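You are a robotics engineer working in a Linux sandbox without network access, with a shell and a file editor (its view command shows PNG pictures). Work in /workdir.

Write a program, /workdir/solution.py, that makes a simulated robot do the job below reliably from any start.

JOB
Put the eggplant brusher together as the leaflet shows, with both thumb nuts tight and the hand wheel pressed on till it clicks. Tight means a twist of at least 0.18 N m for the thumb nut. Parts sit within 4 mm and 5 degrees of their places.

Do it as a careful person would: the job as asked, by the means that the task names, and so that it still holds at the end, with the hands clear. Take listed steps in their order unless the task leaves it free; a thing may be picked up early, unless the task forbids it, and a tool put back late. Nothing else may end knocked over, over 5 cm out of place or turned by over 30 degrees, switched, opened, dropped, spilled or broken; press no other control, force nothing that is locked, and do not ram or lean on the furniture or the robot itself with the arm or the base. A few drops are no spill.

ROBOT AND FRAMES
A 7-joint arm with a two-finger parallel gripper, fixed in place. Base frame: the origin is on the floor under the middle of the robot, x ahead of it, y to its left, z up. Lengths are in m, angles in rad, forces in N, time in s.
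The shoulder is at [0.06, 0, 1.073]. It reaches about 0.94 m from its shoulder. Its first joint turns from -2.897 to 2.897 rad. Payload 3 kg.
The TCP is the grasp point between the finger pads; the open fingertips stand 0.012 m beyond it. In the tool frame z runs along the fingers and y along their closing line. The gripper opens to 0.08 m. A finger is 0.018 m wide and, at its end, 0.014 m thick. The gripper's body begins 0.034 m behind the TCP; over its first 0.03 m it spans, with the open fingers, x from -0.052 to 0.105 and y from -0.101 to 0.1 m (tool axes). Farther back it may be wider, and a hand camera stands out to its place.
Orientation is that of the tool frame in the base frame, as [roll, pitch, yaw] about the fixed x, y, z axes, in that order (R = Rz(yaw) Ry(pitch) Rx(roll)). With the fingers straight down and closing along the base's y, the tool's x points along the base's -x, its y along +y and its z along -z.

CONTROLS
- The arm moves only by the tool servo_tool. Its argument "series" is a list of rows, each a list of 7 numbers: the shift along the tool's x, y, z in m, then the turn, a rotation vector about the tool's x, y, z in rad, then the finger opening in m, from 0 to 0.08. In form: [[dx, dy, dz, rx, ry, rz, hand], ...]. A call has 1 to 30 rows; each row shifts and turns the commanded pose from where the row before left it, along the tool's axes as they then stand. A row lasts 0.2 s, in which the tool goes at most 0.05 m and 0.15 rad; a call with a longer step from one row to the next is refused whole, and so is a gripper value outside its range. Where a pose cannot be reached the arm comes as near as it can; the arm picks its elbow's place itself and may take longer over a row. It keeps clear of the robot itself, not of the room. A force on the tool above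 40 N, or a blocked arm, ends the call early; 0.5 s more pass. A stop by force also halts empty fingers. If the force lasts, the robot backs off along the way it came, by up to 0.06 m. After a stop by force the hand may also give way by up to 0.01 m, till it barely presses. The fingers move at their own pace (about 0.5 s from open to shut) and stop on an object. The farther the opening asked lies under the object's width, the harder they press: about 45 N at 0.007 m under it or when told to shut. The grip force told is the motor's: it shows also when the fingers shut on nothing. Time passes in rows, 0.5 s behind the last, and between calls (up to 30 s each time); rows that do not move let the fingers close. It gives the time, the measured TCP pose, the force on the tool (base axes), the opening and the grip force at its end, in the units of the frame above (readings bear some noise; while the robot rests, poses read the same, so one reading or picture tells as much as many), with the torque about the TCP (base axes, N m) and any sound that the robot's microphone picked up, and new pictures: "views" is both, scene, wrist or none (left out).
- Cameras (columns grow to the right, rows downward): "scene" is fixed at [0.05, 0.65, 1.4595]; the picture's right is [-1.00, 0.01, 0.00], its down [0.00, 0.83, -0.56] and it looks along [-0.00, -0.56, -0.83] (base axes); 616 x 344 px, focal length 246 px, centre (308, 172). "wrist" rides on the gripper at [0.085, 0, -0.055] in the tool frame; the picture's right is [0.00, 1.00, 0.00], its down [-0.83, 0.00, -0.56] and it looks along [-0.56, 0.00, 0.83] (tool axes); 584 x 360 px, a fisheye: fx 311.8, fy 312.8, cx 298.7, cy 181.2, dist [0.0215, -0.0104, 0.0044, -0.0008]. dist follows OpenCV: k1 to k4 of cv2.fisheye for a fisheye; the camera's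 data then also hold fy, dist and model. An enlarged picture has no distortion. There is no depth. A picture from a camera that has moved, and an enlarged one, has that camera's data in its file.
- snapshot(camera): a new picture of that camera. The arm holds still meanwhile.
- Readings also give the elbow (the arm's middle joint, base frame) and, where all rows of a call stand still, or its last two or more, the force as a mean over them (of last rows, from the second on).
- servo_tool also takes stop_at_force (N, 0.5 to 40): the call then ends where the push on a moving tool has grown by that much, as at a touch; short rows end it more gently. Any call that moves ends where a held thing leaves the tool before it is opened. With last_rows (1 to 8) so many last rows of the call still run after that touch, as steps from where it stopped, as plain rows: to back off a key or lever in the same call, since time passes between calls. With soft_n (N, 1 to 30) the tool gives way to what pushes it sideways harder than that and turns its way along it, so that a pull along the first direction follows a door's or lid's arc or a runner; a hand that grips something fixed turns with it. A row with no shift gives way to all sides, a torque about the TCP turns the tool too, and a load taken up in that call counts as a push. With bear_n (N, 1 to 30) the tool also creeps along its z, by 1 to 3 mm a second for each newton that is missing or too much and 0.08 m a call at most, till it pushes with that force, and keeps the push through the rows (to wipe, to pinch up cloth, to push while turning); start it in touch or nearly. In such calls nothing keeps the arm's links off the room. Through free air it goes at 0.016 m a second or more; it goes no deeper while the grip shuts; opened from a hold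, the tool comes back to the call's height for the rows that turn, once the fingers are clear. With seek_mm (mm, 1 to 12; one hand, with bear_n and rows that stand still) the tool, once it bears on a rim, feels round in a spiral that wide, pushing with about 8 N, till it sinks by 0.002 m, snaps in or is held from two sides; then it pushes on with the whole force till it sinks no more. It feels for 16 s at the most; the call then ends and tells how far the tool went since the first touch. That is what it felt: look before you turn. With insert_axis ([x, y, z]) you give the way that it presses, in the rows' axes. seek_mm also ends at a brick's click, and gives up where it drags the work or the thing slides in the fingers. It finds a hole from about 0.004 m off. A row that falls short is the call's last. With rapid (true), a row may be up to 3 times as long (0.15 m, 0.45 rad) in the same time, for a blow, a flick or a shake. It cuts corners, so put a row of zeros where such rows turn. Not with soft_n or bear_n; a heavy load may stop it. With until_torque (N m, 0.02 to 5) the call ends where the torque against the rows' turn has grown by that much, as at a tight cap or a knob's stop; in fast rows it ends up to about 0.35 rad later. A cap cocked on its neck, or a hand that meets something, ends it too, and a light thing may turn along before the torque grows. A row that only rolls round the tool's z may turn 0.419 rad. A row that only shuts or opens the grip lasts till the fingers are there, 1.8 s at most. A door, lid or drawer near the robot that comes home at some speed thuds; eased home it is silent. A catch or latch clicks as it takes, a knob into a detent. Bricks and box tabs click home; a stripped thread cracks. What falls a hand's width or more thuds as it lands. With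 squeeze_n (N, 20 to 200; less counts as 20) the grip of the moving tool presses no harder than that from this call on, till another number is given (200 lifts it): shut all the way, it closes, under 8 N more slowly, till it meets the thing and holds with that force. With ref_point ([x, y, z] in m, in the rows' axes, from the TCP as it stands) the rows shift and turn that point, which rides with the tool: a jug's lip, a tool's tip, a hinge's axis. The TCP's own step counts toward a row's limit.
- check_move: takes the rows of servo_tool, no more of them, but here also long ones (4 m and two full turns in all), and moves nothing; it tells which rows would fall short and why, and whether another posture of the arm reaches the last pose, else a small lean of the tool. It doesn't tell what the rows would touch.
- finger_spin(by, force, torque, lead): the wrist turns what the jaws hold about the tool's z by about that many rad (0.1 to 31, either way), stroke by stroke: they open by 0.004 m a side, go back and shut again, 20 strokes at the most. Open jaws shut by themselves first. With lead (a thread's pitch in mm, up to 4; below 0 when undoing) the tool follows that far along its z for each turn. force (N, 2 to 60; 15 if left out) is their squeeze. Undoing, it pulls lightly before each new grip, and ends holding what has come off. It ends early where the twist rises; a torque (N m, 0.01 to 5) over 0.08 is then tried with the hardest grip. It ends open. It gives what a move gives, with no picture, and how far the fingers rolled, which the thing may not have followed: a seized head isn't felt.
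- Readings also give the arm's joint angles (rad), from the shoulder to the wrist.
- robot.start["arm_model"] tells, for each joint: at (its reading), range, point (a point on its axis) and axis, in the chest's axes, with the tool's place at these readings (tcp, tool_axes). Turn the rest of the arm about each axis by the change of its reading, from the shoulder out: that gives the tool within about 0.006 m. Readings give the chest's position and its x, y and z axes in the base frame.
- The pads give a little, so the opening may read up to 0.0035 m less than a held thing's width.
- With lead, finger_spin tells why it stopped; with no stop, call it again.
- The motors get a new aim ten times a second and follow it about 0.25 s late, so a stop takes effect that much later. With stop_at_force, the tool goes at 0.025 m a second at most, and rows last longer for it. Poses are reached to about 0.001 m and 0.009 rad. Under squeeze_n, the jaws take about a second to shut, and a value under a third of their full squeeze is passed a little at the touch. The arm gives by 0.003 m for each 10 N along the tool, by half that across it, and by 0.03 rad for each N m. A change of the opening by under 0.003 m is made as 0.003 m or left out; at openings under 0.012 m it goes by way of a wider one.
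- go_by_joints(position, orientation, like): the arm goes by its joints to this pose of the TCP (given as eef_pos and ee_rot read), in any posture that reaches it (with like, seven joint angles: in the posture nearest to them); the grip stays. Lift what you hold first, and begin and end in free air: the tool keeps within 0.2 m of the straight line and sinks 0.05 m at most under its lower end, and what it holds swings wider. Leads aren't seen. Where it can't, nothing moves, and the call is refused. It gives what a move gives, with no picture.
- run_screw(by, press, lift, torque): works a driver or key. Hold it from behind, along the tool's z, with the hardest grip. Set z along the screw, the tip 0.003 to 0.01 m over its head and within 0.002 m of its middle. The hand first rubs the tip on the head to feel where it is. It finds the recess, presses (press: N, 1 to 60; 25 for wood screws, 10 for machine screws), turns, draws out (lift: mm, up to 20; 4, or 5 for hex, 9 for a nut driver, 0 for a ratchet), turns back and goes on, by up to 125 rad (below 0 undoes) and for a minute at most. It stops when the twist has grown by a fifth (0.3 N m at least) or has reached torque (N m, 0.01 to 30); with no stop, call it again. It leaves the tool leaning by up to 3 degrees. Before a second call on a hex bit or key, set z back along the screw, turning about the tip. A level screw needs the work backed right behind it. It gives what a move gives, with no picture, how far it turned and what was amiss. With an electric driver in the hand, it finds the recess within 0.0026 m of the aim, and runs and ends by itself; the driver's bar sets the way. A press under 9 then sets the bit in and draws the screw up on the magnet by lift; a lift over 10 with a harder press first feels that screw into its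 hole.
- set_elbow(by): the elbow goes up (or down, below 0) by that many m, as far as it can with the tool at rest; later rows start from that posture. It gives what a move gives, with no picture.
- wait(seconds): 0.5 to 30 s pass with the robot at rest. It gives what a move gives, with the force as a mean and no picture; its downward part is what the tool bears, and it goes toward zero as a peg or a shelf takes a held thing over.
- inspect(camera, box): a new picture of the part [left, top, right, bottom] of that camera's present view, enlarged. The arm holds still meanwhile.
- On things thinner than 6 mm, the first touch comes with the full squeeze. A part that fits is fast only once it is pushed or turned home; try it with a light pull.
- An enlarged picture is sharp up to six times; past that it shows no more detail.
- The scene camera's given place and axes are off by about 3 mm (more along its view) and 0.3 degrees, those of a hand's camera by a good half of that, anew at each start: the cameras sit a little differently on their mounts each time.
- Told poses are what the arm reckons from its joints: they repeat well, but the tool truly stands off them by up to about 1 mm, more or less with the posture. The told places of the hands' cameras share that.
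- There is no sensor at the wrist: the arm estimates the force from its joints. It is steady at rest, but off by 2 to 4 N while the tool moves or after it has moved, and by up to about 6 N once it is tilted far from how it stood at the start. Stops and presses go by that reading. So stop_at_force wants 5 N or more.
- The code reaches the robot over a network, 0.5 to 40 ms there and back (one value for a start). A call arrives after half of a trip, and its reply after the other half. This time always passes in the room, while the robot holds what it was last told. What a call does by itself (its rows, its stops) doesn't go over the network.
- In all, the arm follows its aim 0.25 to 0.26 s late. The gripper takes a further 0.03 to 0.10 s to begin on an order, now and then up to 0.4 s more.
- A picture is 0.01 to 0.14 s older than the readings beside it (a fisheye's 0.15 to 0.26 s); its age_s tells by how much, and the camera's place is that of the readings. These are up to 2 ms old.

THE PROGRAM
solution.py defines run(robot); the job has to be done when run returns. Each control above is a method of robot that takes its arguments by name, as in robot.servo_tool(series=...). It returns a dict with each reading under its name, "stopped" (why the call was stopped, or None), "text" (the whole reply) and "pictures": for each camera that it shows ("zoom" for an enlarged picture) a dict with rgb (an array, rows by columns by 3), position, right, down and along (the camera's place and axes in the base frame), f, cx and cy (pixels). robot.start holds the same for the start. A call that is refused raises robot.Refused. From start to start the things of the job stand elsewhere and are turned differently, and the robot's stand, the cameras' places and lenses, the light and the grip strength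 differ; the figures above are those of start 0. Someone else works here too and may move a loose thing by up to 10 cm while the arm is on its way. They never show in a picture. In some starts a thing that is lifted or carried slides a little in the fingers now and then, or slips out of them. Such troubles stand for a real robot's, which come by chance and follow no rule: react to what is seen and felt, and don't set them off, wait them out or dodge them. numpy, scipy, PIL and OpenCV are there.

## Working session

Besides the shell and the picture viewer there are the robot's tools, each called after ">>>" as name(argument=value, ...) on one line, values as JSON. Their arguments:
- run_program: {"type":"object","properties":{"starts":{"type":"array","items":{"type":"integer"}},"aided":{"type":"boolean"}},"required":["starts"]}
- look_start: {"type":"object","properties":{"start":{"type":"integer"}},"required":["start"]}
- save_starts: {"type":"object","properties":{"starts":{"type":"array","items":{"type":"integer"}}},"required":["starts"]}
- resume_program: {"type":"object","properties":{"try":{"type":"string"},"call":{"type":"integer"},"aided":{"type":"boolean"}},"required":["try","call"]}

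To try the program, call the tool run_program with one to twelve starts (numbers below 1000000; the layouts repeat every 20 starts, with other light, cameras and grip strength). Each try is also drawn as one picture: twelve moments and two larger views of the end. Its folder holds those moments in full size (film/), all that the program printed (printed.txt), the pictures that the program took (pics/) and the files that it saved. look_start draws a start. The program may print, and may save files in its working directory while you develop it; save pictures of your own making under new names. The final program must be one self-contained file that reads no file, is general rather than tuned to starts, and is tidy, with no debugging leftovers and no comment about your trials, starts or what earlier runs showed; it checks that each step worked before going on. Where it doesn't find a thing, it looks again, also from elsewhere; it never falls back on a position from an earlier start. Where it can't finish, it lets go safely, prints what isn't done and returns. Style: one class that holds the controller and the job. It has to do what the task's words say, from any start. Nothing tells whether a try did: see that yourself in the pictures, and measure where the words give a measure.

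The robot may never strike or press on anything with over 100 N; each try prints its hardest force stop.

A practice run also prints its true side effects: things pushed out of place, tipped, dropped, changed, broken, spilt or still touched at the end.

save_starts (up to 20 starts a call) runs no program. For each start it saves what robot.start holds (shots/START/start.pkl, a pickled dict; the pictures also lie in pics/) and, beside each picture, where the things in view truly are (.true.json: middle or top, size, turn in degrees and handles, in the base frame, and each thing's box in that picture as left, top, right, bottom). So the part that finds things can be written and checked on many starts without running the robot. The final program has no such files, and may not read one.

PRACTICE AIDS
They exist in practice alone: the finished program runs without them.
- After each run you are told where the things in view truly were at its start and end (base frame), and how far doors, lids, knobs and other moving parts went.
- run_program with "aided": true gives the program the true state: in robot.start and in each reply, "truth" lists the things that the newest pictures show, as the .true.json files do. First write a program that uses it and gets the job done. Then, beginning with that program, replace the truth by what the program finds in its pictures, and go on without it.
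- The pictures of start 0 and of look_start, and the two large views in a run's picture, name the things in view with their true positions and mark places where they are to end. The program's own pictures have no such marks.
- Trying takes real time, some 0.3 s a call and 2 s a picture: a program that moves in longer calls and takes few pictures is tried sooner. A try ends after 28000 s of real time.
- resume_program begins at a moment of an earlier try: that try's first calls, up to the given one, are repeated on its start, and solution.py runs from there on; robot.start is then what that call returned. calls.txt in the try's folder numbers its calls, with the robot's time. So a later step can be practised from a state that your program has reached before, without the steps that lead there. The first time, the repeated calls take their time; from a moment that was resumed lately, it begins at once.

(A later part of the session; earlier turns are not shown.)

```bash
cd /workdir && grep -n 'STOP\|SETBACK' runs/042_start334/log.txt | cut -c1-220; ls runs/042_start334 | head -20; sed -n 1,200p dev/b_parts.py
```

```text
85:   #262 finger_spin STOP the twist at the wrist rose to the torque asked for
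102:   #303 finger_spin STOP the twist at the wrist rose to the torque asked for
113:   #328 servo_tool STOP stopped in row 9: the force on the tool passed its limit at 40 N (the readings are from after the stop); the commanded pose is now the measured one
120:   #355 servo_tool STOP stopped in row 5: the force on the tool passed its limit at 40 N (the readings are from after the stop); the commanded pose is now the measured one
127:   #382 servo_tool STOP stopped in row 5: the force on the tool passed its limit at 40 N (the readings are from after the stop); the commanded pose is now the measured one
134:   #409 servo_tool STOP stopped in row 15: the force on the tool passed its limit at 40 N (the readings are from after the stop); the commanded pose is now the measured one
145:   #451 servo_tool STOP stopped in row 3: it sank and bears again, or is held from two sides; the commanded pose is now the measured one
calls.txt
d001_survey.jpg
d002_survey.jpg
d003_survey.jpg
d004_loc_pan.jpg
d005_loc_pan.jpg
d006_there.jpg
d007_hold_pan.jpg
d008_frame.jpg
d009_hold_pan.jpg
d010_hold_pan.jpg
d011_frame.jpg
d012_confirm_pan.jpg
d013_confirm_pan.jpg
d014_loc_drive_brush.jpg
d015_loc_drive_brush.jpg
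d016_there.jpg
d017_hold_drive_brush.jpg
d018_frame.jpg
d019_hold_drive_brush.jpg

# ---------------------------------------------------------------- the hand and the parts

def fingers(opening):
    half = opening / MM / 2
    return [row for s in (1, -1) for row in ((-9, 9, s * half, s * (half + 14), -10, 12),
                                             (-10, 10, s * (half + 4), s * (half + 21), -20, -10),
                                             (-11, 11, s * (half + 8), s * (half + 27), -36, -20))]


def hand(opening):
    return blocks(fingers(opening) + [(-20, 20, -102, 102, -115, -35), (-53, -20, -17, 17, -90, -45),
                                      (20, 75, -7, 7, -105, -68), (72, 111, -16, 16, -92, -48),
                                      (-50, 50, -50, 50, -260, -95)])


def grips(width, points, headings, base=np.eye(3), back=0):
    """Grips on a part: at each (x, y, z, cost), closing along each heading, swung round the closing line.

    back: how far the TCP stays short of the point, along the fingers.
    """
    swings = [0, 8, -8] + [s * a for a in range(15, 180, 15) for s in (1, -1)] + [180]
    turns = [base @ angles(z=heading) @ angles(y=swing) @ DOWN for heading, swing in product(headings, swings)]
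    return [(drawn(x, y, z, R) @ drawn(0, 0, -back), cost, width * MM) for (x, y, z, cost), R in product(points, turns)]


def part(colour, painted, bulk, spacing, steel=(), holes=(), rests=(np.eye(3),), yaws=180, axis=None, twin=None,
         holds=(), crisp_from=-99, steady=0, fewest=1, sag=0, slide=0):
    """A kind of thing: its solids (painted in its colour, or bare steel), its blocks and its edge points.

    spacing, fewest: how far apart its edge points are, and how many the shortest edge has.
    rests: the ways it can lie, best first. axis: 0 or 2 if it is round about its x or z.
    twin: the turn that makes it look almost the same. holds: its grips.
    crisp_from: the height under which its edges are too rounded to measure by.
    steady: from how many degrees of tilt it falls back onto its rest.
    sag, slide: how far it may hang over sideways in the fingers (degrees), and slide along its y (mm).
    """
    solids = list(painted) + list(steel)
    samples, bare = [], []
    for owner, edges in [(s, s.edges) for s in solids] + [(None, h) for h in holes]:
        for a, b, first, second in edges:
            n = max(fewest, int(norm(b - a) / (spacing * MM)))
            points = a + (np.arange(n)[:, None] + 0.5) / n * (b - a)
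            points = points[points[:, 2] > crisp_from * MM]
            for other in solids:
                if owner is not None and other is not owner:
                    points = points[(other.offsets - points @ other.normals.T).min(1) < -0.4 * MM]
            samples += [(p, unit(b - a), first, second) for p in points]
            bare += [any(owner is s for s in steel)] * len(points)
    points, tangents, first, second = np.array(samples).transpose(1, 0, 2)
    corners = np.vstack([s.corners for s in solids])
    low, high = corners.min(0), corners.max(0)
    return Bag(colour=colour, colours={colour}, solids=solids, painted=painted, blocks=blocks(bulk), corners=corners,
               middle=(low + high) / 2, size=(high - low).max(), height=(high - low)[2],
               rests=rests, steady=steady, yaws=yaws, axis=axis, twin=twin, sag=sag, slide=slide, points=points,
               tangents=tangents, bare=np.array(bare), first=first, second=second, sharp=(first * second).sum(1) < 0.7,
               grips=np.array([g[0] for g in holds]), costs=np.array([g[1] for g in holds], float),
               widths=np.array([g[2] for g in holds]))


def joined(kind, other, at):
    """How a kind of thing looks with another one seated on it."""
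    def placed(solids):
        return [Bag(corners=apply(at, s.corners), normals=s.normals @ R.T, offsets=s.offsets + s.normals @ R.T @ at[:3, 3])
                for s in solids]

    R = at[:3, :3]
    whole = Bag(**vars(kind))
    whole.colours = kind.colours | other.colours
    whole.solids, whole.painted = kind.solids + placed(other.solids), kind.painted + placed(other.painted)
    added = dict(points=apply(at, other.points), tangents=other.tangents @ R.T, first=other.first @ R.T,
                 second=other.second @ R.T, sharp=other.sharp, bare=np.ones_like(other.bare))
    for name, rows in added.items():
        setattr(whole, name, np.concatenate([getattr(kind, name), rows]))
    return whole


def frame_part():
    solids, bulk = [box(-96, 96, -70, 70, 0, 10)], [(-96, 96, -70, 70, 0, 10)]
    for s in (1, -1):
        solids += [box(s * 78, s * 96, -70, 55.5, 10, 55), box(s * 78, s * 96, 55.5, 70, 10, 30),
                   box(s * 84, s * 96, 55.5, 64.5, 30, 74), box(s * 78, s * 96, 64.5, 70, 30, 74)]
        solids += [box(s * 78, s * 96, a, b, 55, 74) for a, b in ((-70, -35.7), (-22.3, 22.3), (35.7, 55.5))]
        solids += [box(s * 93, s * 96, y - 6.7, y + 6.7, 55, 74) for y in (-29, 29) if (s, y) != (1, -29)]
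        bulk += [(s * 78, s * 96, -70, 55.5, 0, 74), (s * 84, s * 96, 55.5, 70, 0, 74), (s * 78, s * 84, 64.5, 70, 0, 74),
                 (s * 84, s * 90, -3, 3, 74, 102), (-50, 50, s * 46, s * 50, 10, 14)]
    studs = [cylinder(3, 74, 102, centre=(x, 0), sides=12) for x in (87, -87)]
    holds = grips(18, [(x, y, 70, 0) for x in (87, -87) for y in (-59, 0, 61)], (90, 270))
    return part("green", solids, bulk, 3, steel=studs, twin=pose(R=angles(z=180)), crisp_from=1, holds=holds)


def pan_part():
    outline = [(70, -41), (70, 41), (66.5, 44.5), (-66.5, 44.5), (-70, 41), (-70, -41), (-66.5, -44.5), (66.5, -44.5)]
    bulk = [(-70.5, 70.5, -44.5, 44.5, 0, 1)]
    holds = []
    for s in (1, -1):
        bulk += [(-70.5, 70.5, s * 43.5, s * 44.5, 0, 22), (s * 69.5, s * 70.5, -44.5, 44.5, 0, 22)]
        holds += grips(3, [(x, s * 44, z, abs(x) / 2 + 3 * (z - 17)) for x in (0, 15, -15, 30, -30, 45, -45)
                           for z in (17, 20)], (0, 180))
        holds += grips(3, [(s * 70, y, 19, 25 + abs(y) / 2) for y in (0, 20, -20)], (90, 270))
    return part("white", [prism(outline, 0, 22)], bulk, 2, holds=holds, crisp_from=21.5, sag=5)


def brush_part(colour, end):
    driven = end > 107
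    steel = [cylinder(5, -92, end, ALONG_X, sides=16)] + [cylinder(8, 97.5, 107.5, ALONG_X, sides=16)] * driven
    bulk = [(-72, 72, -y, y, -z, z) for y, z in ((20.7, 6), (18.5, 12), (12, 18.5), (6, 20.7))]
    points = [(x, 0, z, abs(x) / 2 + z - 3) for x in (0, 15, -15, 30, -30, 45, -45) for z in (3, 6)]
    holds = [g for roll in (0, 10, -10, 20, -20, 30, -30) for g in grips(
        41, [(*angles(x=roll) @ p[:3], p[3]) for p in points], (0, 180), base=angles(x=roll))]
    return part(colour, [cylinder(20.7, -72, 72, ALONG_X)], bulk + [(-92, end, -5, 5, -5, 5)], 3, steel=steel,
                axis=0, twin=pose(R=angles(z=180)) if driven else None, holds=holds)


def keeper_part():
    bulk = [(-9, 9, -45, 45, 8, 20), (-5, 5, 24.2, 33.8, 0, 8), (-5, 5, -33.8, -24.2, 0, 8)]
    along = (0, 6, -6, 14, -14, 22, -22, 30, -30, 38, -38)
    holds = grips(18, [(0, y, z, abs(y) + 2 * abs(z - 20.5)) for y in along for z in (10, 16, 20.5)], (90, 270))
    holds += grips(18, [(0, y, 4, 20 + abs(y)) for y in along[:7]], (90, 270))
    holds += grips(12, [(x, y, 14, 20) for x in (8, -8) for y in (0, 10, -10)], (0, 180), base=angles(x=90))
    holds += grips(67.6, [(0, 0, z, 30) for z in (-2, -5)], (0, 180))  # over both lugs
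    return part("dark", [box(*row) for row in bulk], bulk, 1.5, yaws=360, holes=[hole(4, 20, 1), hole(4, 8, -1)],
                rests=(np.eye(3), angles(x=90), angles(y=90), angles(y=180)),
                twin=drawn(0, 0, 28, angles(y=180)), holds=holds, slide=47)


def nut_part():
    bulk = [(-13.3, 13.3, -6, 6, 4, 16), (-6, 6, -13.3, 13.3, 4, 16), (-10, 10, -10, 10, 4, 16), (-7, 7, -7, 7, 0, 4)]
    holds = [g for z, back, cost in ((10, 6, 0), (10, 9, 8), (5, 9, 20))
             for g in grips(26.5, [(0, 0, z, cost)], range(0, 360, 10), back=back)]
    return part("brass", [cylinder(13.2, 4, 16), cylinder(8, 0, 4)], bulk, 1.5, yaws=360, axis=2, holds=holds,
                rests=(np.eye(3), angles(y=90), angles(y=180), angles(y=45)),
                steady=15, holes=[hole(3.3, 16, 1), hole(3.3, 0, -1)], twin=drawn(0, 0, 20, angles(y=180)))


def wheel_part():
    bulk = [(0, 19, -y, y, -z, z) for y, z in ((27, 9), (23.5, 16), (16, 23.5), (9, 27))]
    holds = [g for roll, (x, back, cost) in product(range(0, 360, 15), ((9, 2, 0), (13, 2, 5), (5, 2, 5), (13, 6, 15), (5, 6, 15)))
             for g in grips(53.5, [(x, 0, 0, cost)], (0, 180), angles(x=roll), back)]
    return part("red", [cylinder(26.8, 0, 16, ALONG_X, sides=32), cylinder(24, 16, 19, ALONG_X, sides=32)], bulk, 2,
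                rests=(np.eye(3), angles(y=-90), angles(y=90)), yaws=360, holes=[hole(5.1, 0, -1, ALONG_X)],
                axis=0, twin=drawn(19, 0, 0, angles(z=180)), holds=holds, steady=8)


def guard_part():
    bulk = [(-83, 83, -2.5, 2.5, 0, 85)]
    holds = [g for side, heading in ((-1, 0), (1, 180)) for g in grips(  # off its middle, the camera sees one end whole
        5, [(side * x, 0, z, abs(x - 35) / 2 + z - 72) for x in range(-65, 66, 20) for z in (72, 79)], [heading])]
    return part("orange", [box(-82.6, 82.6, -2.45, 2.45, 0.3, 84.7)], bulk, 4, fewest=20,
                rests=(np.eye(3), angles(x=90)), holds=holds)


def plain_part(colour, bulk):
    return part(colour, [box(*bulk[0])], bulk, 5)


ALONG_X = np.array([[0.0, 0, 1], [1, 0, 0], [0, 1, 0]])
PARTS = {
    "frame": frame_part(),
    "guard": guard_part(),
    "wheel": wheel_part(),
    "drive brush": brush_part("yellow", 122.5),
    "short brush": brush_part("white", 92),
    "pan": pan_part(),
    "keeper": keeper_part(),
    "nut": nut_part(),
    "board": plain_part("wood", [(-165, 165, -47, 47, 0, 8), (-15, 95, 23, 39, 0, 24), (115, 145, -28, 20, 0, 18)]),
    "packet": plain_part("print", [(-26, 26, -40, 40, 0, 18)]),
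}
WRIST = blocks([(-80, 80, -80, 80, -75, 75)])
LEAFLET = plain_part("any", [(-215, 215, 0, 6, 0, 315)])
ROLLER_REST = plain_part("wood", [(-75, 75, -58, 58, 0, 13)])


def seat(name, kind, point, turns, depth, way=(0, 0, -1), slant=MOST_LEAN, slack=4):
    """A place on the frame: the poses that a part may take there, and the way and depth by which it goes in.

    slant: how far the fingers may be off plumb there. slack: how far short the hand may bring it.
    """
    return Bag(name=name, kind=PARTS[kind], poses=np.array([drawn(*point, R) for R in turns]),
               depth=depth * MM, way=np.array(way, float), entry=np.array(way) * -(depth + 8) * MM,
               slant=slant, slack=slack * MM)


EITHER_WAY = [angles(z=0), angles(z=180)]
ROLLED = [angles(x=a) for a in range(-40, 41, 10)]
ANY_HEADING = [angles(z=a) for a in range(0, 360, 30)]
SEATS = [
    seat("dirt pan", "pan", (0, 0, 10), EITHER_WAY, 6, slack=6),
    seat("drive brush", "drive brush", (0, -29, 60), ROLLED, 19),
    seat("short brush", "short brush", (0, 29, 60), [a @ b for a, b in product(EITHER_WAY, ROLLED)], 19),
    seat("right keeper", "keeper", (87, 0, 66), EITHER_WAY, 28, slack=6),
    seat("left keeper", "keeper", (-87, 0, 66), EITHER_WAY, 28, slack=6),
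    seat("right thumb nut", "nut", (87, 0, 86), ANY_HEADING, 16, slant=4, slack=11),
    seat("left thumb nut", "nut", (-87, 0, 86), ANY_HEADING, 16, slant=4, slack=11),
    seat("hand wheel", "wheel", (107.5, -29, 60), [angles(x=a) for a in range(0, 360, 15)], 15, (-1, 0, 0), slack=10),
    seat("splash guard", "guard", (0, 60, 30), EITHER_WAY, 44, slack=6),
]
KIT = ["frame", "guard", "board", "wheel", "drive brush", "short brush", "pan", "keeper", "keeper", "nut", "nut",
       "packet", "packet"]
```

```bash
cd /workdir && sed -n 104,150p runs/042_start334/log.txt | cut -c1-220; sed -n '320,330p' runs/042_start334/calls.txt | cut -c1-250; ls runs/042_start334 | grep -n wheel
```

```text
tighten #299-304 0.2s 
  sight_frame #312-312 0.2s [0.1 0.2 -0.0 | 0.0 0.0 -0.0]q0.79 f0.87 seen 0.97 d70
confirm #304-312 0.7s left thumb nut [0.1 -0.1 -0.3 | -1.0 -0.1 0.0] q0.91 f0.90 seen 1.90 d72
  P: The left thumb nut is in place.
--- hand wheel try 0 at #312
locate #312-319 1.8s wheel tilt 0.0 z 34.8 err [ 0.2 -0.8  0.4] d74
plan_seat #319-319 0.0s wheel none
plan_pull #319-319 0.7s leeway 12.5 at [87. 61. 70.] move [-42.3 -19.1 -0.1 | -0.0 0.0 5.8]
  still_there #322-324 0.2s [-0.8 -0.1 0.2 | -0.0 -0.0 -0.1]q0.86 f0.56 seen 0.59 d75
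   #328 servo_tool STOP stopped in row 9: the force on the tool passed its limit at 40 N (the readings are from after the stop); the commanded pose is now the measured one
locate #331-339 2.1s frame tilt 0.0 z 0.0 err [ 0.6 -0.2  0.6] d77
shift_frame #319-339 2.4s [584.6 364.8 740.6 | 0.0 -0.0 -130.1]
locate #339-346 1.7s wheel tilt 0.0 z 34.8 err [ 0.5 -0.5  0.4] d79
plan_seat #346-346 0.0s wheel none
plan_pull #346-346 0.8s leeway 12.4 at [87. 61. 70.] move [-33.7 -14.4 0.0 | -0.0 0.0 5.1]
  still_there #349-351 0.1s [-0.6 -0.3 0.1 | 0.0 0.0 0.0]q0.82 f0.53 seen 0.57 d80
   #355 servo_tool STOP stopped in row 5: the force on the tool passed its limit at 40 N (the readings are from after the stop); the commanded pose is now the measured one
locate #358-366 2.1s frame tilt 0.0 z 0.3 err [ 0.2 -0.6  0.9] d82
shift_frame #346-366 2.3s [586.2 366.4 740.9 | 0.0 -0.0 -129.3]
locate #366-373 2.0s wheel tilt 0.0 z 34.8 err [ 0.4 -0.5  0.4] d84
plan_seat #373-373 0.0s wheel none
plan_pull #373-373 0.8s leeway 15.8 at [87. 61. 70.] move [-34.0 -19.8 -0.0 | -0.0 0.0 2.2]
  still_there #376-378 0.2s [-0.7 -0.1 0.0 | 0.0 0.0 0.0]q0.81 f0.53 seen 0.59 d85
   #382 servo_tool STOP stopped in row 5: the force on the tool passed its limit at 40 N (the readings are from after the stop); the commanded pose is now the measured one
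locate #385-393 2.2s frame tilt 0.0 z 0.2 err [0.7 0.3 0.8] d87
shift_frame #373-393 2.5s [586.7 367.3 740.8 | -0.0 -0.0 -129.1]
locate #393-400 2.0s wheel tilt 0.0 z 34.8 err [ 0.1 -0.6  0.3] d89
plan_seat #400-400 0.0s wheel none
plan_pull #400-400 0.9s leeway 12.2 at [-87.  61.  70.] move [-28.9 26.2 -0.0 | -0.0 -0.0 -3.3]
  still_there #403-405 0.2s [-0.4 -0.5 -0.2 | -0.0 0.2 -0.0]q0.81 f0.91 seen 0.67 d90
   #409 servo_tool STOP stopped in row 15: the force on the tool passed its limit at 40 N (the readings are from after the stop); the commanded pose is now the measured one
locate #412-420 2.3s frame tilt 0.1 z -0.0 err [ 0.3 -0.1  0.6] d92
shift_frame #400-420 2.6s [617.3 374.0 740.6 | 0.0 0.1 -131.9]
locate #420-427 2.0s wheel tilt 0.0 z 34.8 err [ 0.3 -0.5  0.4] d94
plan_seat #427-427 0.5s wheel cost 16 lean 8/8 at [13.  0.  2.] margin 12.0/8.0
  still_there #430-432 0.1s [-0.5 0.7 -0.2 | -0.0 -0.1 -0.1]q0.71 f0.93 seen 0.99 d95
  check_hold #435-437 0.3s REF gap 52.9 [-0.3 0.4 0.9 | 0.0 0.1 -0.0] q0.94 d96
pick #427-438 0.4s 
  sight_frame #442-442 0.1s [-0.4 0.3 -0.0 | -0.0 -0.0 0.0]q0.63 f0.00 seen 0.00 d97
  check_hold #442-444 0.3s firm gap 52.8 [0.0 -0.1 -0.2 | 0.0 0.1 -0.1] q0.95 d98
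  check_hold #446-448 0.2s firm gap 52.8 [-0.1 -0.1 0.0 | 0.0 -0.0 -0.1] q0.89 d99
   #451 servo_tool STOP stopped in row 3: it sank and bears again, or is held from two sides; the commanded pose is now the measured one
   #451 servo_tool: the tool went since the first touch: [0.0001, 0.0008, 0.0004] / heard: snap
insert #449-452 0.0s short -0.9 force [2.7, -2.9, 1.6]
press_on #452-453 0.0s short -0.9 force [3.1, -2.4, 1.3] heard None
  sight_frame #463-463 0.2s [0.5 -0.1 -0.0 | 0.0 -0.0 0.0]q0.82 f0.88 seen 1.08 d100
confirm #456-463 0.9s hand wheel [-0.9 0.3 0.0 | -0.0 -0.6 0.1] q0.84 f0.93 seen 1.96 d102
320 793.5 s servo_tool
321 797.0 s go_by_joints
322 797.7 s servo_tool
323 798.7 s wait
324 798.7 s inspect
325 801.2 s servo_tool
326 802.7 s servo_tool
327 803.9 s servo_tool
328 806.0 s servo_tool
329 806.7 s servo_tool
330 807.8 s servo_tool
74:d073_loc_wheel.jpg
75:d074_loc_wheel.jpg
79:d078_loc_wheel.jpg
80:d079_loc_wheel.jpg
84:d083_loc_wheel.jpg
85:d084_loc_wheel.jpg
89:d088_loc_wheel.jpg
90:d089_loc_wheel.jpg
94:d093_loc_wheel.jpg
95:d094_loc_wheel.jpg
97:d096_hold_wheel.jpg
99:d098_hold_wheel.jpg
100:d099_hold_wheel.jpg
102:d101_confirm_wheel.jpg
103:d102_confirm_wheel.jpg
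```

```bash
cd /workdir && sed -n 1,480p dev/d_job.py
```

```text
# ---------------------------------------------------------------- the controller and the job

USUAL_BENCH = 0.74  # only where the search begins; the height is then measured
TRAVEL = 0.15  # the hand and its load cross the bench this high
ELBOW_BEND = 0.74  # the elbow is never asked to stretch straighter than this
RESERVE = 0.004  # reach kept in hand, since a part never sits in the fingers quite as planned
TRIES = 6
PITCH = 1.0  # mm, of the studs
TWIST = 0.3  # N m, safely above what counts as tight
FRAME_DRAG = 0.095  # the radius at which the bench's friction acts on the frame


class Setback(Exception):
    """A step went wrong in a way that a new look and another try may mend."""


class Assembler:
    def __init__(self, robot):
        self.robot = robot
        self.state = robot.start
        self.aim = self.tool
        self.opening = min(self.state["finger_gap"], 0.08)
        self.arm = robot.start["arm_model"]
        self.chest = np.array(robot.start["chest position"])
        self.shoulder = self.chest + self.arm["point"][1]
        self.lens = robot.start["pictures"]["wrist"]
        axes = np.array([self.lens["right"], self.lens["down"], self.lens["along"]]).T
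        self.camera = inv(self.tool) @ pose(self.lens["position"], turn(turn_vector(axes)))
        self.facing = np.degrees(np.arctan2(*(self.tool[:3, 3] - self.shoulder)[1::-1]))
        self.mount = np.eye(4)
        self.gains = None
        self.bench = USUAL_BENCH
        self.centre = None  # where the frame stood at first, in the midst of the kit
        self.station = None  # where the robot last left the frame
        self.outline = None
        self.things = [Bag(name=name, kind=PARTS[name], T=None, seat=None, home=None, dropped=False, trail=[],
                           missed=[]) for name in KIT]
        self.frame, self.guard, self.board = self.things[:3]
        self.leaflet = Bag(name="leaflet", kind=LEAFLET, T=None)
        self.fixtures = []
        self.area = None
        self.tries = 0
        self.held = None
        self.hold = None
        self.clicked = False

    # ------------------------------------------------------------ moving the arm

    @property
    def tool(self):
        return pose(self.state["eef_pos"], Rotation.from_euler("xyz", self.state["ee_rot"]).as_matrix())

    def call(self, control, **arguments):
        self.state = getattr(self.robot, control)(**arguments)
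        self.clicked |= any(sound in str(self.state.get("heard")) for sound in ("snap", "click"))
        if self.held and self.state["finger_gap"] < self.hold.gap - min(0.004, 0.6 * self.hold.gap):
            self.aim = self.tool
            self.lose_hold()
        return self.state["stopped"]

    def lose_hold(self):
        thing, self.held = self.held, None
        thing.T, thing.dropped = None, True
        raise Setback(f"the {thing.name} slipped out of the fingers")

    def follow(self, targets, step=0.04, **options):
        """Moves the tool straight from pose to pose; tells why it stopped, if it did."""
        path = []
        for start, target in zip([self.aim, *targets], targets):
            way, swing = target[:3, 3] - start[:3, 3], turn_vector(start[:3, :3].T @ target[:3, :3])
            count = int(max(norm(way) / step, norm(swing) / 0.13)) + 1
            path += [blend(start, target, (i + 1) / count) for i in range(count)]
        for first in range(0, len(path), 30):
            rows = []
            for T in path[first:first + 30]:
                change = inv(self.aim) @ T
                row = np.round(np.r_[change[:3, 3], turn_vector(change[:3, :3])], 4)
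                self.aim = self.aim @ pose(row[:3], turn(row[3:]))
                rows.append(row.tolist() + [self.opening])
            stopped = self.call("servo_tool", series=rows, **options)
            if stopped:
                self.aim = self.tool
                return stopped
        return None

    def glide(self, target, **options):
        """Moves the tool straight to a pose; tells whether it got there without a stop."""
        start = self.aim
        stopped = self.follow([target], **options)
        if stopped and "row's line" in stopped:
            way = target[:3, 3] - start[:3, 3]
            self.aim = blend(start, target, (self.tool[:3, 3] - start[:3, 3]) @ way / max(way @ way, 1e-9))
        return not stopped

    def move(self, target, **options):
        if not self.glide(target, **options):
            raise Setback("the hand was stopped on its way")
        if norm(self.tool[:3, 3] - target[:3, 3]) > 0.012:
            self.aim = self.tool
            raise Setback("the hand fell short of its aim")

    def creep(self, target):
        """A move close to things, which ends at a touch."""
        self.move(target, step=0.005, stop_at_force=9)

    def settle(self):
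        """Lets the arm come to rest in free air; if it stands off its aim, the next move makes up for that."""
        self.call("wait", seconds=0.5)
        if norm(self.tool[:3, 3] - self.aim[:3, 3]) > 0.8 * MM:
            self.aim = pose(self.tool[:3, 3], self.aim[:3, :3])
        if norm(turn_vector(self.tool[:3, :3].T @ self.aim[:3, :3])) > 0.012:
            self.aim = pose(self.aim[:3, 3], self.tool[:3, :3])

    def set_opening(self, opening):
        self.opening = float(np.clip(opening, 0, 0.08))
        for _ in range(2):
            self.call("servo_tool", series=[[0, 0, 0, 0, 0, 0, self.opening]] * 2)
            if abs(self.state["finger_gap"] - self.opening) < 0.003 or not opening and self.state["finger_force"] > 15:
                break

    def raised(self, poses):
        """The poses lifted till the hand and its load are at the travelling height."""
        body = [(hand(0.08), np.eye(4))] + ([(self.held.kind.blocks, self.hold.T)] if self.held else [])
        lowest = (poses[..., 2, :3] @ block_corners(gather(body)).reshape(-1, 3).T).min(-1) + poses[..., 2, 3]
        return shifted(poses, np.maximum(self.bench + TRAVEL - lowest, 0)[..., None] * UP)

    def climb(self, start):
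        """The way from a pose up to the travelling height; at full stretch the arm draws in as it goes."""
        above = self.raised(start)
        if self.reaches(above[None])[0]:
            return [above]
        inward = unit((self.shoulder - start[:3, 3]) * (1, 1, 0))
        rungs = np.array([[shifted(blend(start, above, share), back * inward) for back in np.arange(0, 0.1, 0.006)]
                          for share in (0.25, 0.5, 0.75, 1)])
        fine = self.reaches(rungs.reshape(-1, 4, 4)).reshape(4, -1)
        return list(rungs[range(4), fine.argmax(1)])

    def rise(self):
        if self.raised(self.aim)[2, 3] > self.aim[2, 3] + 0.003:
            for T in self.climb(self.aim):
                self.move(T)

    def travel(self, target):
        """Up, across by the joints, and down to a pose."""
        self.rise()
        *below, above = self.climb(target)
        joints, _ = self.postures(above[None])
        try:
            stopped = self.call("go_by_joints", position=above[:3, 3].tolist(), like=joints[0].tolist(),
                                orientation=Rotation.from_matrix(above[:3, :3]).as_euler("xyz").tolist())
            self.aim = self.tool
        except self.robot.Refused:
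            stopped = not self.glide(above)
        if stopped:
            raise Setback("the arm was stopped on its way across")
        if above[2, 3] > target[2, 3] + 0.002:
            for T in below[::-1] + [target]:
                self.move(T)

    def carry(self, target):
        """Takes the held thing straight across till it hovers over a pose, no higher than the things below call for."""
        joints, goal = np.array(self.state["joint angles"]), self.postures(target[None])[0][0]
        way = target[:3, 3] - self.aim[:3, 3]
        shares = np.linspace(0, 1, 3 + int(max(norm(way) / 0.015, np.abs(goal - joints).max() / 0.12)))[:, None]
        path = self.kinematics(joints + shares * (goal - joints))[0]
        path[:, :3, 3] = self.aim[:3, 3] + shares * (way + 0.025 * UP)
        path[0], path[-1] = self.aim, shifted(target, 0.025 * UP)
        around = self.obstacles(path[:, :3, 3])
        lifts = np.zeros(len(path))
        for lift in np.arange(0, 0.2, 0.01):
            poses = shifted(path, lift * UP)
            lifts[(clearance(poses, hand(self.hold.gap), around) < 0.012)
                  | (clearance(poses @ self.hold.T, self.held.kind.blocks, around) < 0.012)] = lift + 0.01
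        lifts = np.minimum(np.maximum.accumulate(np.r_[lifts[1:], 0].clip(lifts)),
                           np.maximum.accumulate(np.r_[0, lifts[:-1]].clip(lifts)[::-1])[::-1])
        path = shifted(path, lifts[:, None] * UP)
        if not self.reaches(path).all() or self.follow(path):
            self.travel(path[-1])

    def kinematics(self, joints):
        """Tool poses for rows of joint angles, with the joints' axes and points."""
        T = np.tile(pose(self.chest), (len(joints), 1, 1))
        axes, points = [], []
        for i in range(7):
            axis, point = unit(np.array(self.arm["axis"][i])), np.array(self.arm["point"][i])
            axes.append(T[:, :3, :3] @ axis)
            points.append(T[:, :3, :3] @ point + T[:, :3, 3])
            step = np.tile(np.eye(4), (len(joints), 1, 1))
            step[:, :3, :3] = turn((joints[:, i, None] - self.arm["at"][i]) * axis)
            step[:, :3, 3] = point - step[:, :3, :3] @ point
            T = T @ step
        return T @ pose(self.arm["tcp"], np.array(self.arm["tool_axes"]).T), np.stack(axes, 1), np.stack(points, 1)

    def postures(self, poses):
        """Joint angles with the elbow up for some poses, and which of the poses they reach."""
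        low, high = (np.array(self.arm["range"]) + (0.1, -0.1)).T
        low[3] = ELBOW_BEND
        wrist = poses[:, :3, 3] - 0.2 * poses[:, :3, 2] - self.shoulder
        joints = np.tile([0.0, 0.3, 0.0, 1.8, 0.0, 1.0, 0.0], (len(poses), 1))
        joints[:, 0] = np.arctan2(wrist[:, 1], wrist[:, 0])
        middle = (low[6] + high[6]) / 2
        heading = np.arctan2(-poses[:, 0, 1], poses[:, 1, 1])
        joints[:, 6] = (joints[:, 0] - heading - middle + np.pi) % (2 * np.pi) - np.pi + middle
        for _ in range(30):
            T, axes, points = self.kinematics(joints)
            error = np.c_[poses[:, :3, 3] - T[:, :3, 3], 0.3 * turn_vector(poses[:, :3, :3] @ T[:, :3, :3].swapaxes(1, 2))]
            J = np.concatenate([np.cross(axes, T[:, None, :3, 3] - points), 0.3 * axes], 2)
            pull = J @ error[..., None]
            stuck = (joints <= low) & (pull[..., 0] < 0) | (joints >= high) & (pull[..., 0] > 0)
            damping = np.array([1, 1, 100, 1, 1, 1, 1]) * 1e-4 + stuck
            step = np.linalg.solve(J @ J.swapaxes(1, 2) + damping[:, None] * np.eye(7), pull)[..., 0]
            joints = np.clip(joints + step / np.maximum(np.abs(step).max(1, keepdims=True) / 0.4, 1), low, high)
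        fine = norm(error, axis=1) < MM
        deep = fine & (points[:, 5, 2] < self.bench + 0.17)
        if deep.any():
            wrists = np.array([pose(point) for point in points[deep, 5]])
            fine[deep] = clearance(wrists, WRIST, self.obstacles(points[deep, 5])) > 0
        return joints, fine

    def reaches(self, *paths):
        """For stacks of poses of equal length: where all of them can be reached."""
        return self.postures(np.concatenate(paths))[1].reshape(len(paths), -1).all(0)

    # ------------------------------------------------------------ what stands where

    def others(self, *but):
        """The things whose places are known, with the seated ones where the frame now has them."""
        for thing in self.things:
            if thing.seat:
                thing.T = None if self.frame.T is None else self.frame.T @ thing.home
        return [t for t in self.things + self.fixtures + [self.leaflet]
                if t.T is not None and t is not self.held and not any(t is b for b in but)]

    def carried(self, thing):
        """A thing, with the parts that are seated on it."""
        return [thing] + [t for t in self.things if t.seat and thing is self.frame]

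    def beside(self, thing):
        return self.others(*self.carried(thing))

    def obstacles(self, near, *but):
        """The bench and the blocks within the hand's sweep of some points."""
        around = gather([(blocks([(-2000, 2000, -2000, 2000, -100, 0)]), pose(self.bench * UP))]
                        + [(t.kind.blocks, t.T) for t in self.others(*but)])
        close = norm(around.centres[:, None] - np.atleast_2d(near), axis=2).min(1) - norm(around.halves, axis=1) < 0.25
        return Bag(centres=around.centres[close], halves=around.halves[close], axes=around.axes[close])

    def picture(self, point, half):
        """An enlarged picture from where the hand is, reaching about half a width round a point."""
        self.settle()
        x, y, z = apply(inv(self.tool @ self.camera), point)
        pixel = self.lens["f"] * np.arctan2(np.hypot(x, y), z) * unit(np.array([x, y])) + (self.lens["cx"], self.lens["cy"])
        size = np.array(self.lens["rgb"].shape[1::-1])
        side = np.clip(self.lens["f"] * np.arctan2(half, norm([x, y, z])), 25, size[1] / 2)
        pixel = np.clip(pixel, side, size - side)
        reply = self.robot.inspect(camera="wrist", box=[int(v) for v in np.r_[pixel - side, pixel + side]])
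        picture = reply["pictures"]["zoom"]
        if self.gains is None:
            self.gains = white_balance(picture["rgb"])
        if self.gains is None:
            return None
        view = make_view(picture, self.gains, self.mount, gather([(blocks(fingers(self.state["finger_gap"])), self.tool)]))
        self.mark_field(view)
        return view

    def mark_field(self, view):
        """Marks the part of a view where loose things can be: the bench before the leaflet."""
        pixels = np.stack(np.meshgrid(np.arange(0, view.shape[1], 4), np.arange(0, view.shape[0], 4)), -1)
        points = on_level(view, pixels, self.bench + 0.01)
        field = np.ones(pixels.shape[:2], bool) if self.outline is None else self.on_bench(points, -0.01)
        if self.leaflet.T is not None:
            field &= (points - self.leaflet.T[:3, 3]) @ np.cross(UP, self.leaflet.T[:3, 0]) < 0.03
            field &= ~paint(view.shape, outlines(view, LEAFLET, self.leaflet.T))[::4, ::4]
        view.field = cv2.resize(np.uint8(field), view.shape[::-1]) > 0

    def on_bench(self, points, margin):
        return within(self.outline, points, margin)

    def ground(self, thing):
        """The height of the bench under a thing, or of the board if the thing's middle is over that."""
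        if self.board.T is not None:
            slab = apply(self.board.T, self.board.kind.corners)
            if within(hull(slab), apply(thing.T, thing.kind.middle), 0):
                return self.bench + self.board.kind.height
        return self.bench

    def viewpoints(self, points, distance, elevation, count, but=(), start=0):
        """Tool poses that see some points well and from different sides; start turns the first one (degrees)."""
        centre = points.mean(0)
        outward = np.degrees(np.arctan2(*(centre - self.shoulder)[1::-1]))
        options = np.array(list(product(range(-180, 180, 15), (0, 9, -9, 18, -18))), float)
        poses = []
        for heading, steeper in options:
            R = angles(z=outward + heading) @ angles(y=min(elevation + steeper, 88) + 90) @ angles(z=90)
            poses.append(pose(centre - distance * R[:, 2], R @ angles(x=-5)) @ inv(self.camera))
        poses = np.array(poses)
        around = self.obstacles(centre + 0.1 * UP, *but)
        fine = self.reaches(poses, self.raised(poses)) & (clearance(poses, hand(0.08), around) > 0.025)
        if not fine.any():
            return []
        options, poses = options[fine], poses[fine]
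        hidden = [behind_blocks(around, points, (T @ self.camera)[:3, 3]).mean() for T in poses]
        cost = 150 * np.array(hidden) + np.abs(options[:, 1])
        apart = np.abs((options[:, 0] - start - 75 * self.tries + 180) % 360 - 180)
        chosen = [np.argmin(cost + 0.2 * apart)]
        while len(chosen) < count:
            apart = np.abs((options[:, :1] - options[chosen, 0] + 180) % 360 - 180).min(1)
            chosen.append(np.argmin(cost + np.maximum(100 - apart, 0) + 0.1 * np.abs(options[:, 0])))
        return poses[sorted(set(chosen), key=lambda i: options[i, 0])]

    def look(self, points, half, distance, elevation, count=1, **choice):
        points = np.atleast_2d(points)
        views = []
        for T in self.viewpoints(points, distance, elevation, count, **choice):
            self.travel(T)
            views.append(self.picture(points.mean(0), half))
        return [v for v in views if v]

    def look_at(self, thing, least=0.0):
        """Two close views of a thing from different sides; other ones at each try."""
        self.set_opening(0.08)
        return self.look(apply(thing.T, thing.kind.corners), max(thing.kind.size / 2 + 0.06, least), 0.3,
                         61 - 10 * (self.tries % 2), 2, but=self.carried(thing), start=50)

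    def remeasure(self, thing, views, spread):
        others = self.beside(thing)
        maps = [shrink(v, thing.kind, others, apply(thing.T, thing.kind.corners)[:, 2].min()) for v in views]
        return measure(views, maps, thing.kind, thing.T, others, spread)

    def search(self, thing, views, heights, guess=None, least=FOUND):
        """Looks for a thing in the views, at some heights over the bench; it is then known, or not."""
        flat = thing.name in ("frame", "board", "packet")
        find = detect(views, thing.kind, self.beside(thing), self.bench + (0 if flat else heights[0]),
                      LEVEL if flat else LOOSE, (0,) if flat else heights - heights[0], guess, least, thing.dropped,
                      thing.missed if least < SURE else (), self.station if thing is self.frame else None)
        thing.T = find.T if find and self.on_bench(apply(find.T, thing.kind.middle), -0.01) else None
        return thing.T is not None

    def update(self, views, *but):
        """Checks the loose things that the views show; tells whether one is not where it was."""
        gone = []
        for thing in self.things:
            if thing.T is None or thing.seat or any(thing is b for b in but):
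                continue
            centre = apply(thing.T, thing.kind.middle)
            if not any(in_picture(v, project(v, centre), -thing.kind.size / 4 * pixels_per_m(v, centre)) for v in views):
                continue
            fit = self.remeasure(thing, views, STANDING if thing.name in ("frame", "board") else KNOWN)
            if fit.denied:
                gone.append(thing)
            elif fit.seen > 0.4 and fit.score > FOUND:
                thing.T = fit.T
        for thing in gone:
            thing.T = None
        return bool(gone)

    def find_frame(self):
        """Wide looks round the robot, till the frame shows with the bench round it."""
        ring = np.array([angles(z=a)[:, 0] * 0.135 for a in range(0, 360, 10)])
        for swing in (0, 40, -40, 80, -80, 120, -120):
            outward = angles(z=self.facing + swing + 13 * self.tries)[:, 0]
            self.gains = None
            views = self.look((self.shoulder + 0.62 * outward) * (1, 1, 0) + self.bench * UP, 0.42, 0.62, 68)
            self.chart(views)
            find = detect(views, self.frame.kind, [], self.bench, (20, 20, 20, 0.1, 0.1, 10))
            self.outline = self.gains = None
            if find and find.score > SURE and has_colour(views, "bench", apply(find.T, ring)).mean() > 0.15:
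                self.frame.T = find.T
                return views
        raise Setback("the frame is not in sight")

    def calibrate(self):
        """Measures the frame, the bench's height and the camera's mount together, from views all round and a touch."""
        kind = self.frame.kind
        views = self.look(apply(self.frame.T, kind.corners), 0.16, 0.36, 61, 4, but=[self.frame])
        find = detect(views, kind, [], self.frame.T[2, 3], (10, 10, 10, 0.1, 0.1, 10), np.arange(-0.06, 0.061, 0.006))
        if not find:
            self.frame.T = None
            raise Setback("the frame is not where it was")
        T = find.T
        for touched in (False, True):
            self.mount = np.eye(4)
            for view in views:
                view.T = view.told
            T, quality = fit_edges(views, kind, T, T, (5, 5, 0.01 if touched else 5, 0.01, 0.01, 2), [],
                                   (6, 4, 3, 2, 1.5, 1, 0.7, 0.5, 0.5), self.mount)
            self.frame.T, self.bench = T, T[2, 3]
            if quality < 0.5:
                raise Setback("the views of the frame disagree")
            if not touched:
                T = shifted(T, self.touch_wall() * UP)

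    def touch_wall(self):
        """Feels for the top of a wall of the frame; how far above the seen place it is."""
        spots = np.array([self.frame.T @ drawn(x, y, 87, angles(z=z) @ DOWN)
                          for x, y, z in product((87, -87), (-52, 44), (0, 180))])
        spots = spots[self.reaches(spots, self.raised(spots))]
        if not len(spots):
            raise Setback("the frame is out of reach")
        spot = min(spots, key=lambda T: norm(T[:3, 3] - self.shoulder))
        self.set_opening(0)
        self.travel(shifted(spot, 0.04 * UP))
        self.creep(shifted(spot, 0.007 * UP))
        touched = not self.glide(shifted(spot, -0.01 * UP), step=0.001, stop_at_force=6)
        above = self.tool[2, 3] - spot[2, 3]
        self.rise()
        self.set_opening(0.08)
        if not touched:
            raise Setback("the frame's wall was not felt")
        return above

    def survey(self, wanted=()):
        """Overviews of the bench; finds whatever is not known, with more views while something wanted is missing."""
        self.set_opening(0.08)
        out = unit((self.centre - self.shoulder) * (1, 1, 0))
        rounds = [[(-0.08, -0.2, 0), (-0.08, 0, 0), (-0.08, 0.22, 0)],
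                  [(-0.05, -0.12, 90), (-0.05, 0.14, -90)],
                  [(-0.22, -0.3, 0), (-0.22, 0.35, 0), (0.05, -0.38, 0), (0.05, 0.42, 0)]]
        views = []
        for stops in rounds:
            for ahead, left, side in stops:
                views += self.look(self.centre + ahead * out + left * np.cross(UP, out), 0.25, 0.5, 74, start=side)
            self.chart(views)
            self.update(views)
            for least, thing in product((SURE, FOUND), self.things):
                if thing.T is None and not thing.seat:
                    if self.search(thing, views, np.arange(0, 0.1 if thing.dropped else 0.021, 0.004), least=least):
                        self.take_note(thing, views)
            if all(t.T is not None for t in [self.frame, *wanted]):
                return
        for thing in self.things:
            thing.missed.clear()
        raise Setback("not found: " + ", ".join(t.name for t in [self.frame, *wanted] if t.T is None))

    def chart(self, views):
        """Adds what the views show of the bench top to its outline."""
        points = [bench_points(v, self.bench) for v in views] + [self.outline] * (self.outline is not None)
        if sum(map(len, points)) > 2:
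            self.outline = hull(np.vstack(points))
        for view in views:
            self.mark_field(view)

    def take_note(self, thing, views):
        """What a newly found thing tells about its surroundings."""
        brushes = [t for t in self.things if t.name.endswith("brush") and t.T is not None]
        if thing is self.board:
            holder = self.centre if self.guard.T is None else self.guard.T[:3, 3]
            if apply(inv(thing.T), holder)[1] < 0:
                thing.T = thing.T @ pose(R=angles(z=180))
            back = thing.T[:3, 1] * np.sign(thing.T[:3, 1] @ (thing.T[:3, 3] - self.shoulder))
            edge = find_leaflet(views, self.centre, back)
            if edge is not None:
                self.leaflet.T = edge @ pose(R=angles(x=-30))
            for view in views:
                self.mark_field(view)
        elif len(brushes) == 2 and not self.fixtures:
            centre = np.mean([t.T[:3, 3] for t in brushes], 0) * (1, 1, 0) + self.bench * UP
            yaw = np.degrees(np.arctan2(brushes[1].T[1, 0], brushes[1].T[0, 0]))
            self.fixtures.append(Bag(name="roller rest", kind=ROLLER_REST, T=pose(centre, angles(z=yaw))))

    def locate(self, thing):
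        """Measures a thing and its neighbours from two sides."""
        kind = thing.kind
        middle, low = apply(thing.T, kind.middle), apply(thing.T, kind.corners)[:, 2].min() - self.bench
        views = self.look_at(thing)
        moved = self.update(views, thing)
        if not self.search(thing, views, np.arange(max(low - 0.02, 0), max(low, 0) + 0.02, 0.002), thing.T):
            thing.missed.append(middle)
            raise Setback(f"the {thing.name} is not where it was")
        level = levelled(kind, thing.T)
        if attitude_gap(kind, level, thing.T) < 3:
            sunk = max(self.ground(thing) - apply(level, kind.corners)[:, 2].min(), 0)
            thing.T = shifted(level, sunk * UP)
            thing.T = self.remeasure(thing, views, (2, 2, 0.1 if sunk else 1, 0.1, 0.1, 2)).T
        if moved:
            T = thing.T
            self.survey([thing])
            if norm(thing.T[:3, 3] - T[:3, 3]) > 0.005:
                raise Setback(f"the {thing.name} has been moved")
```

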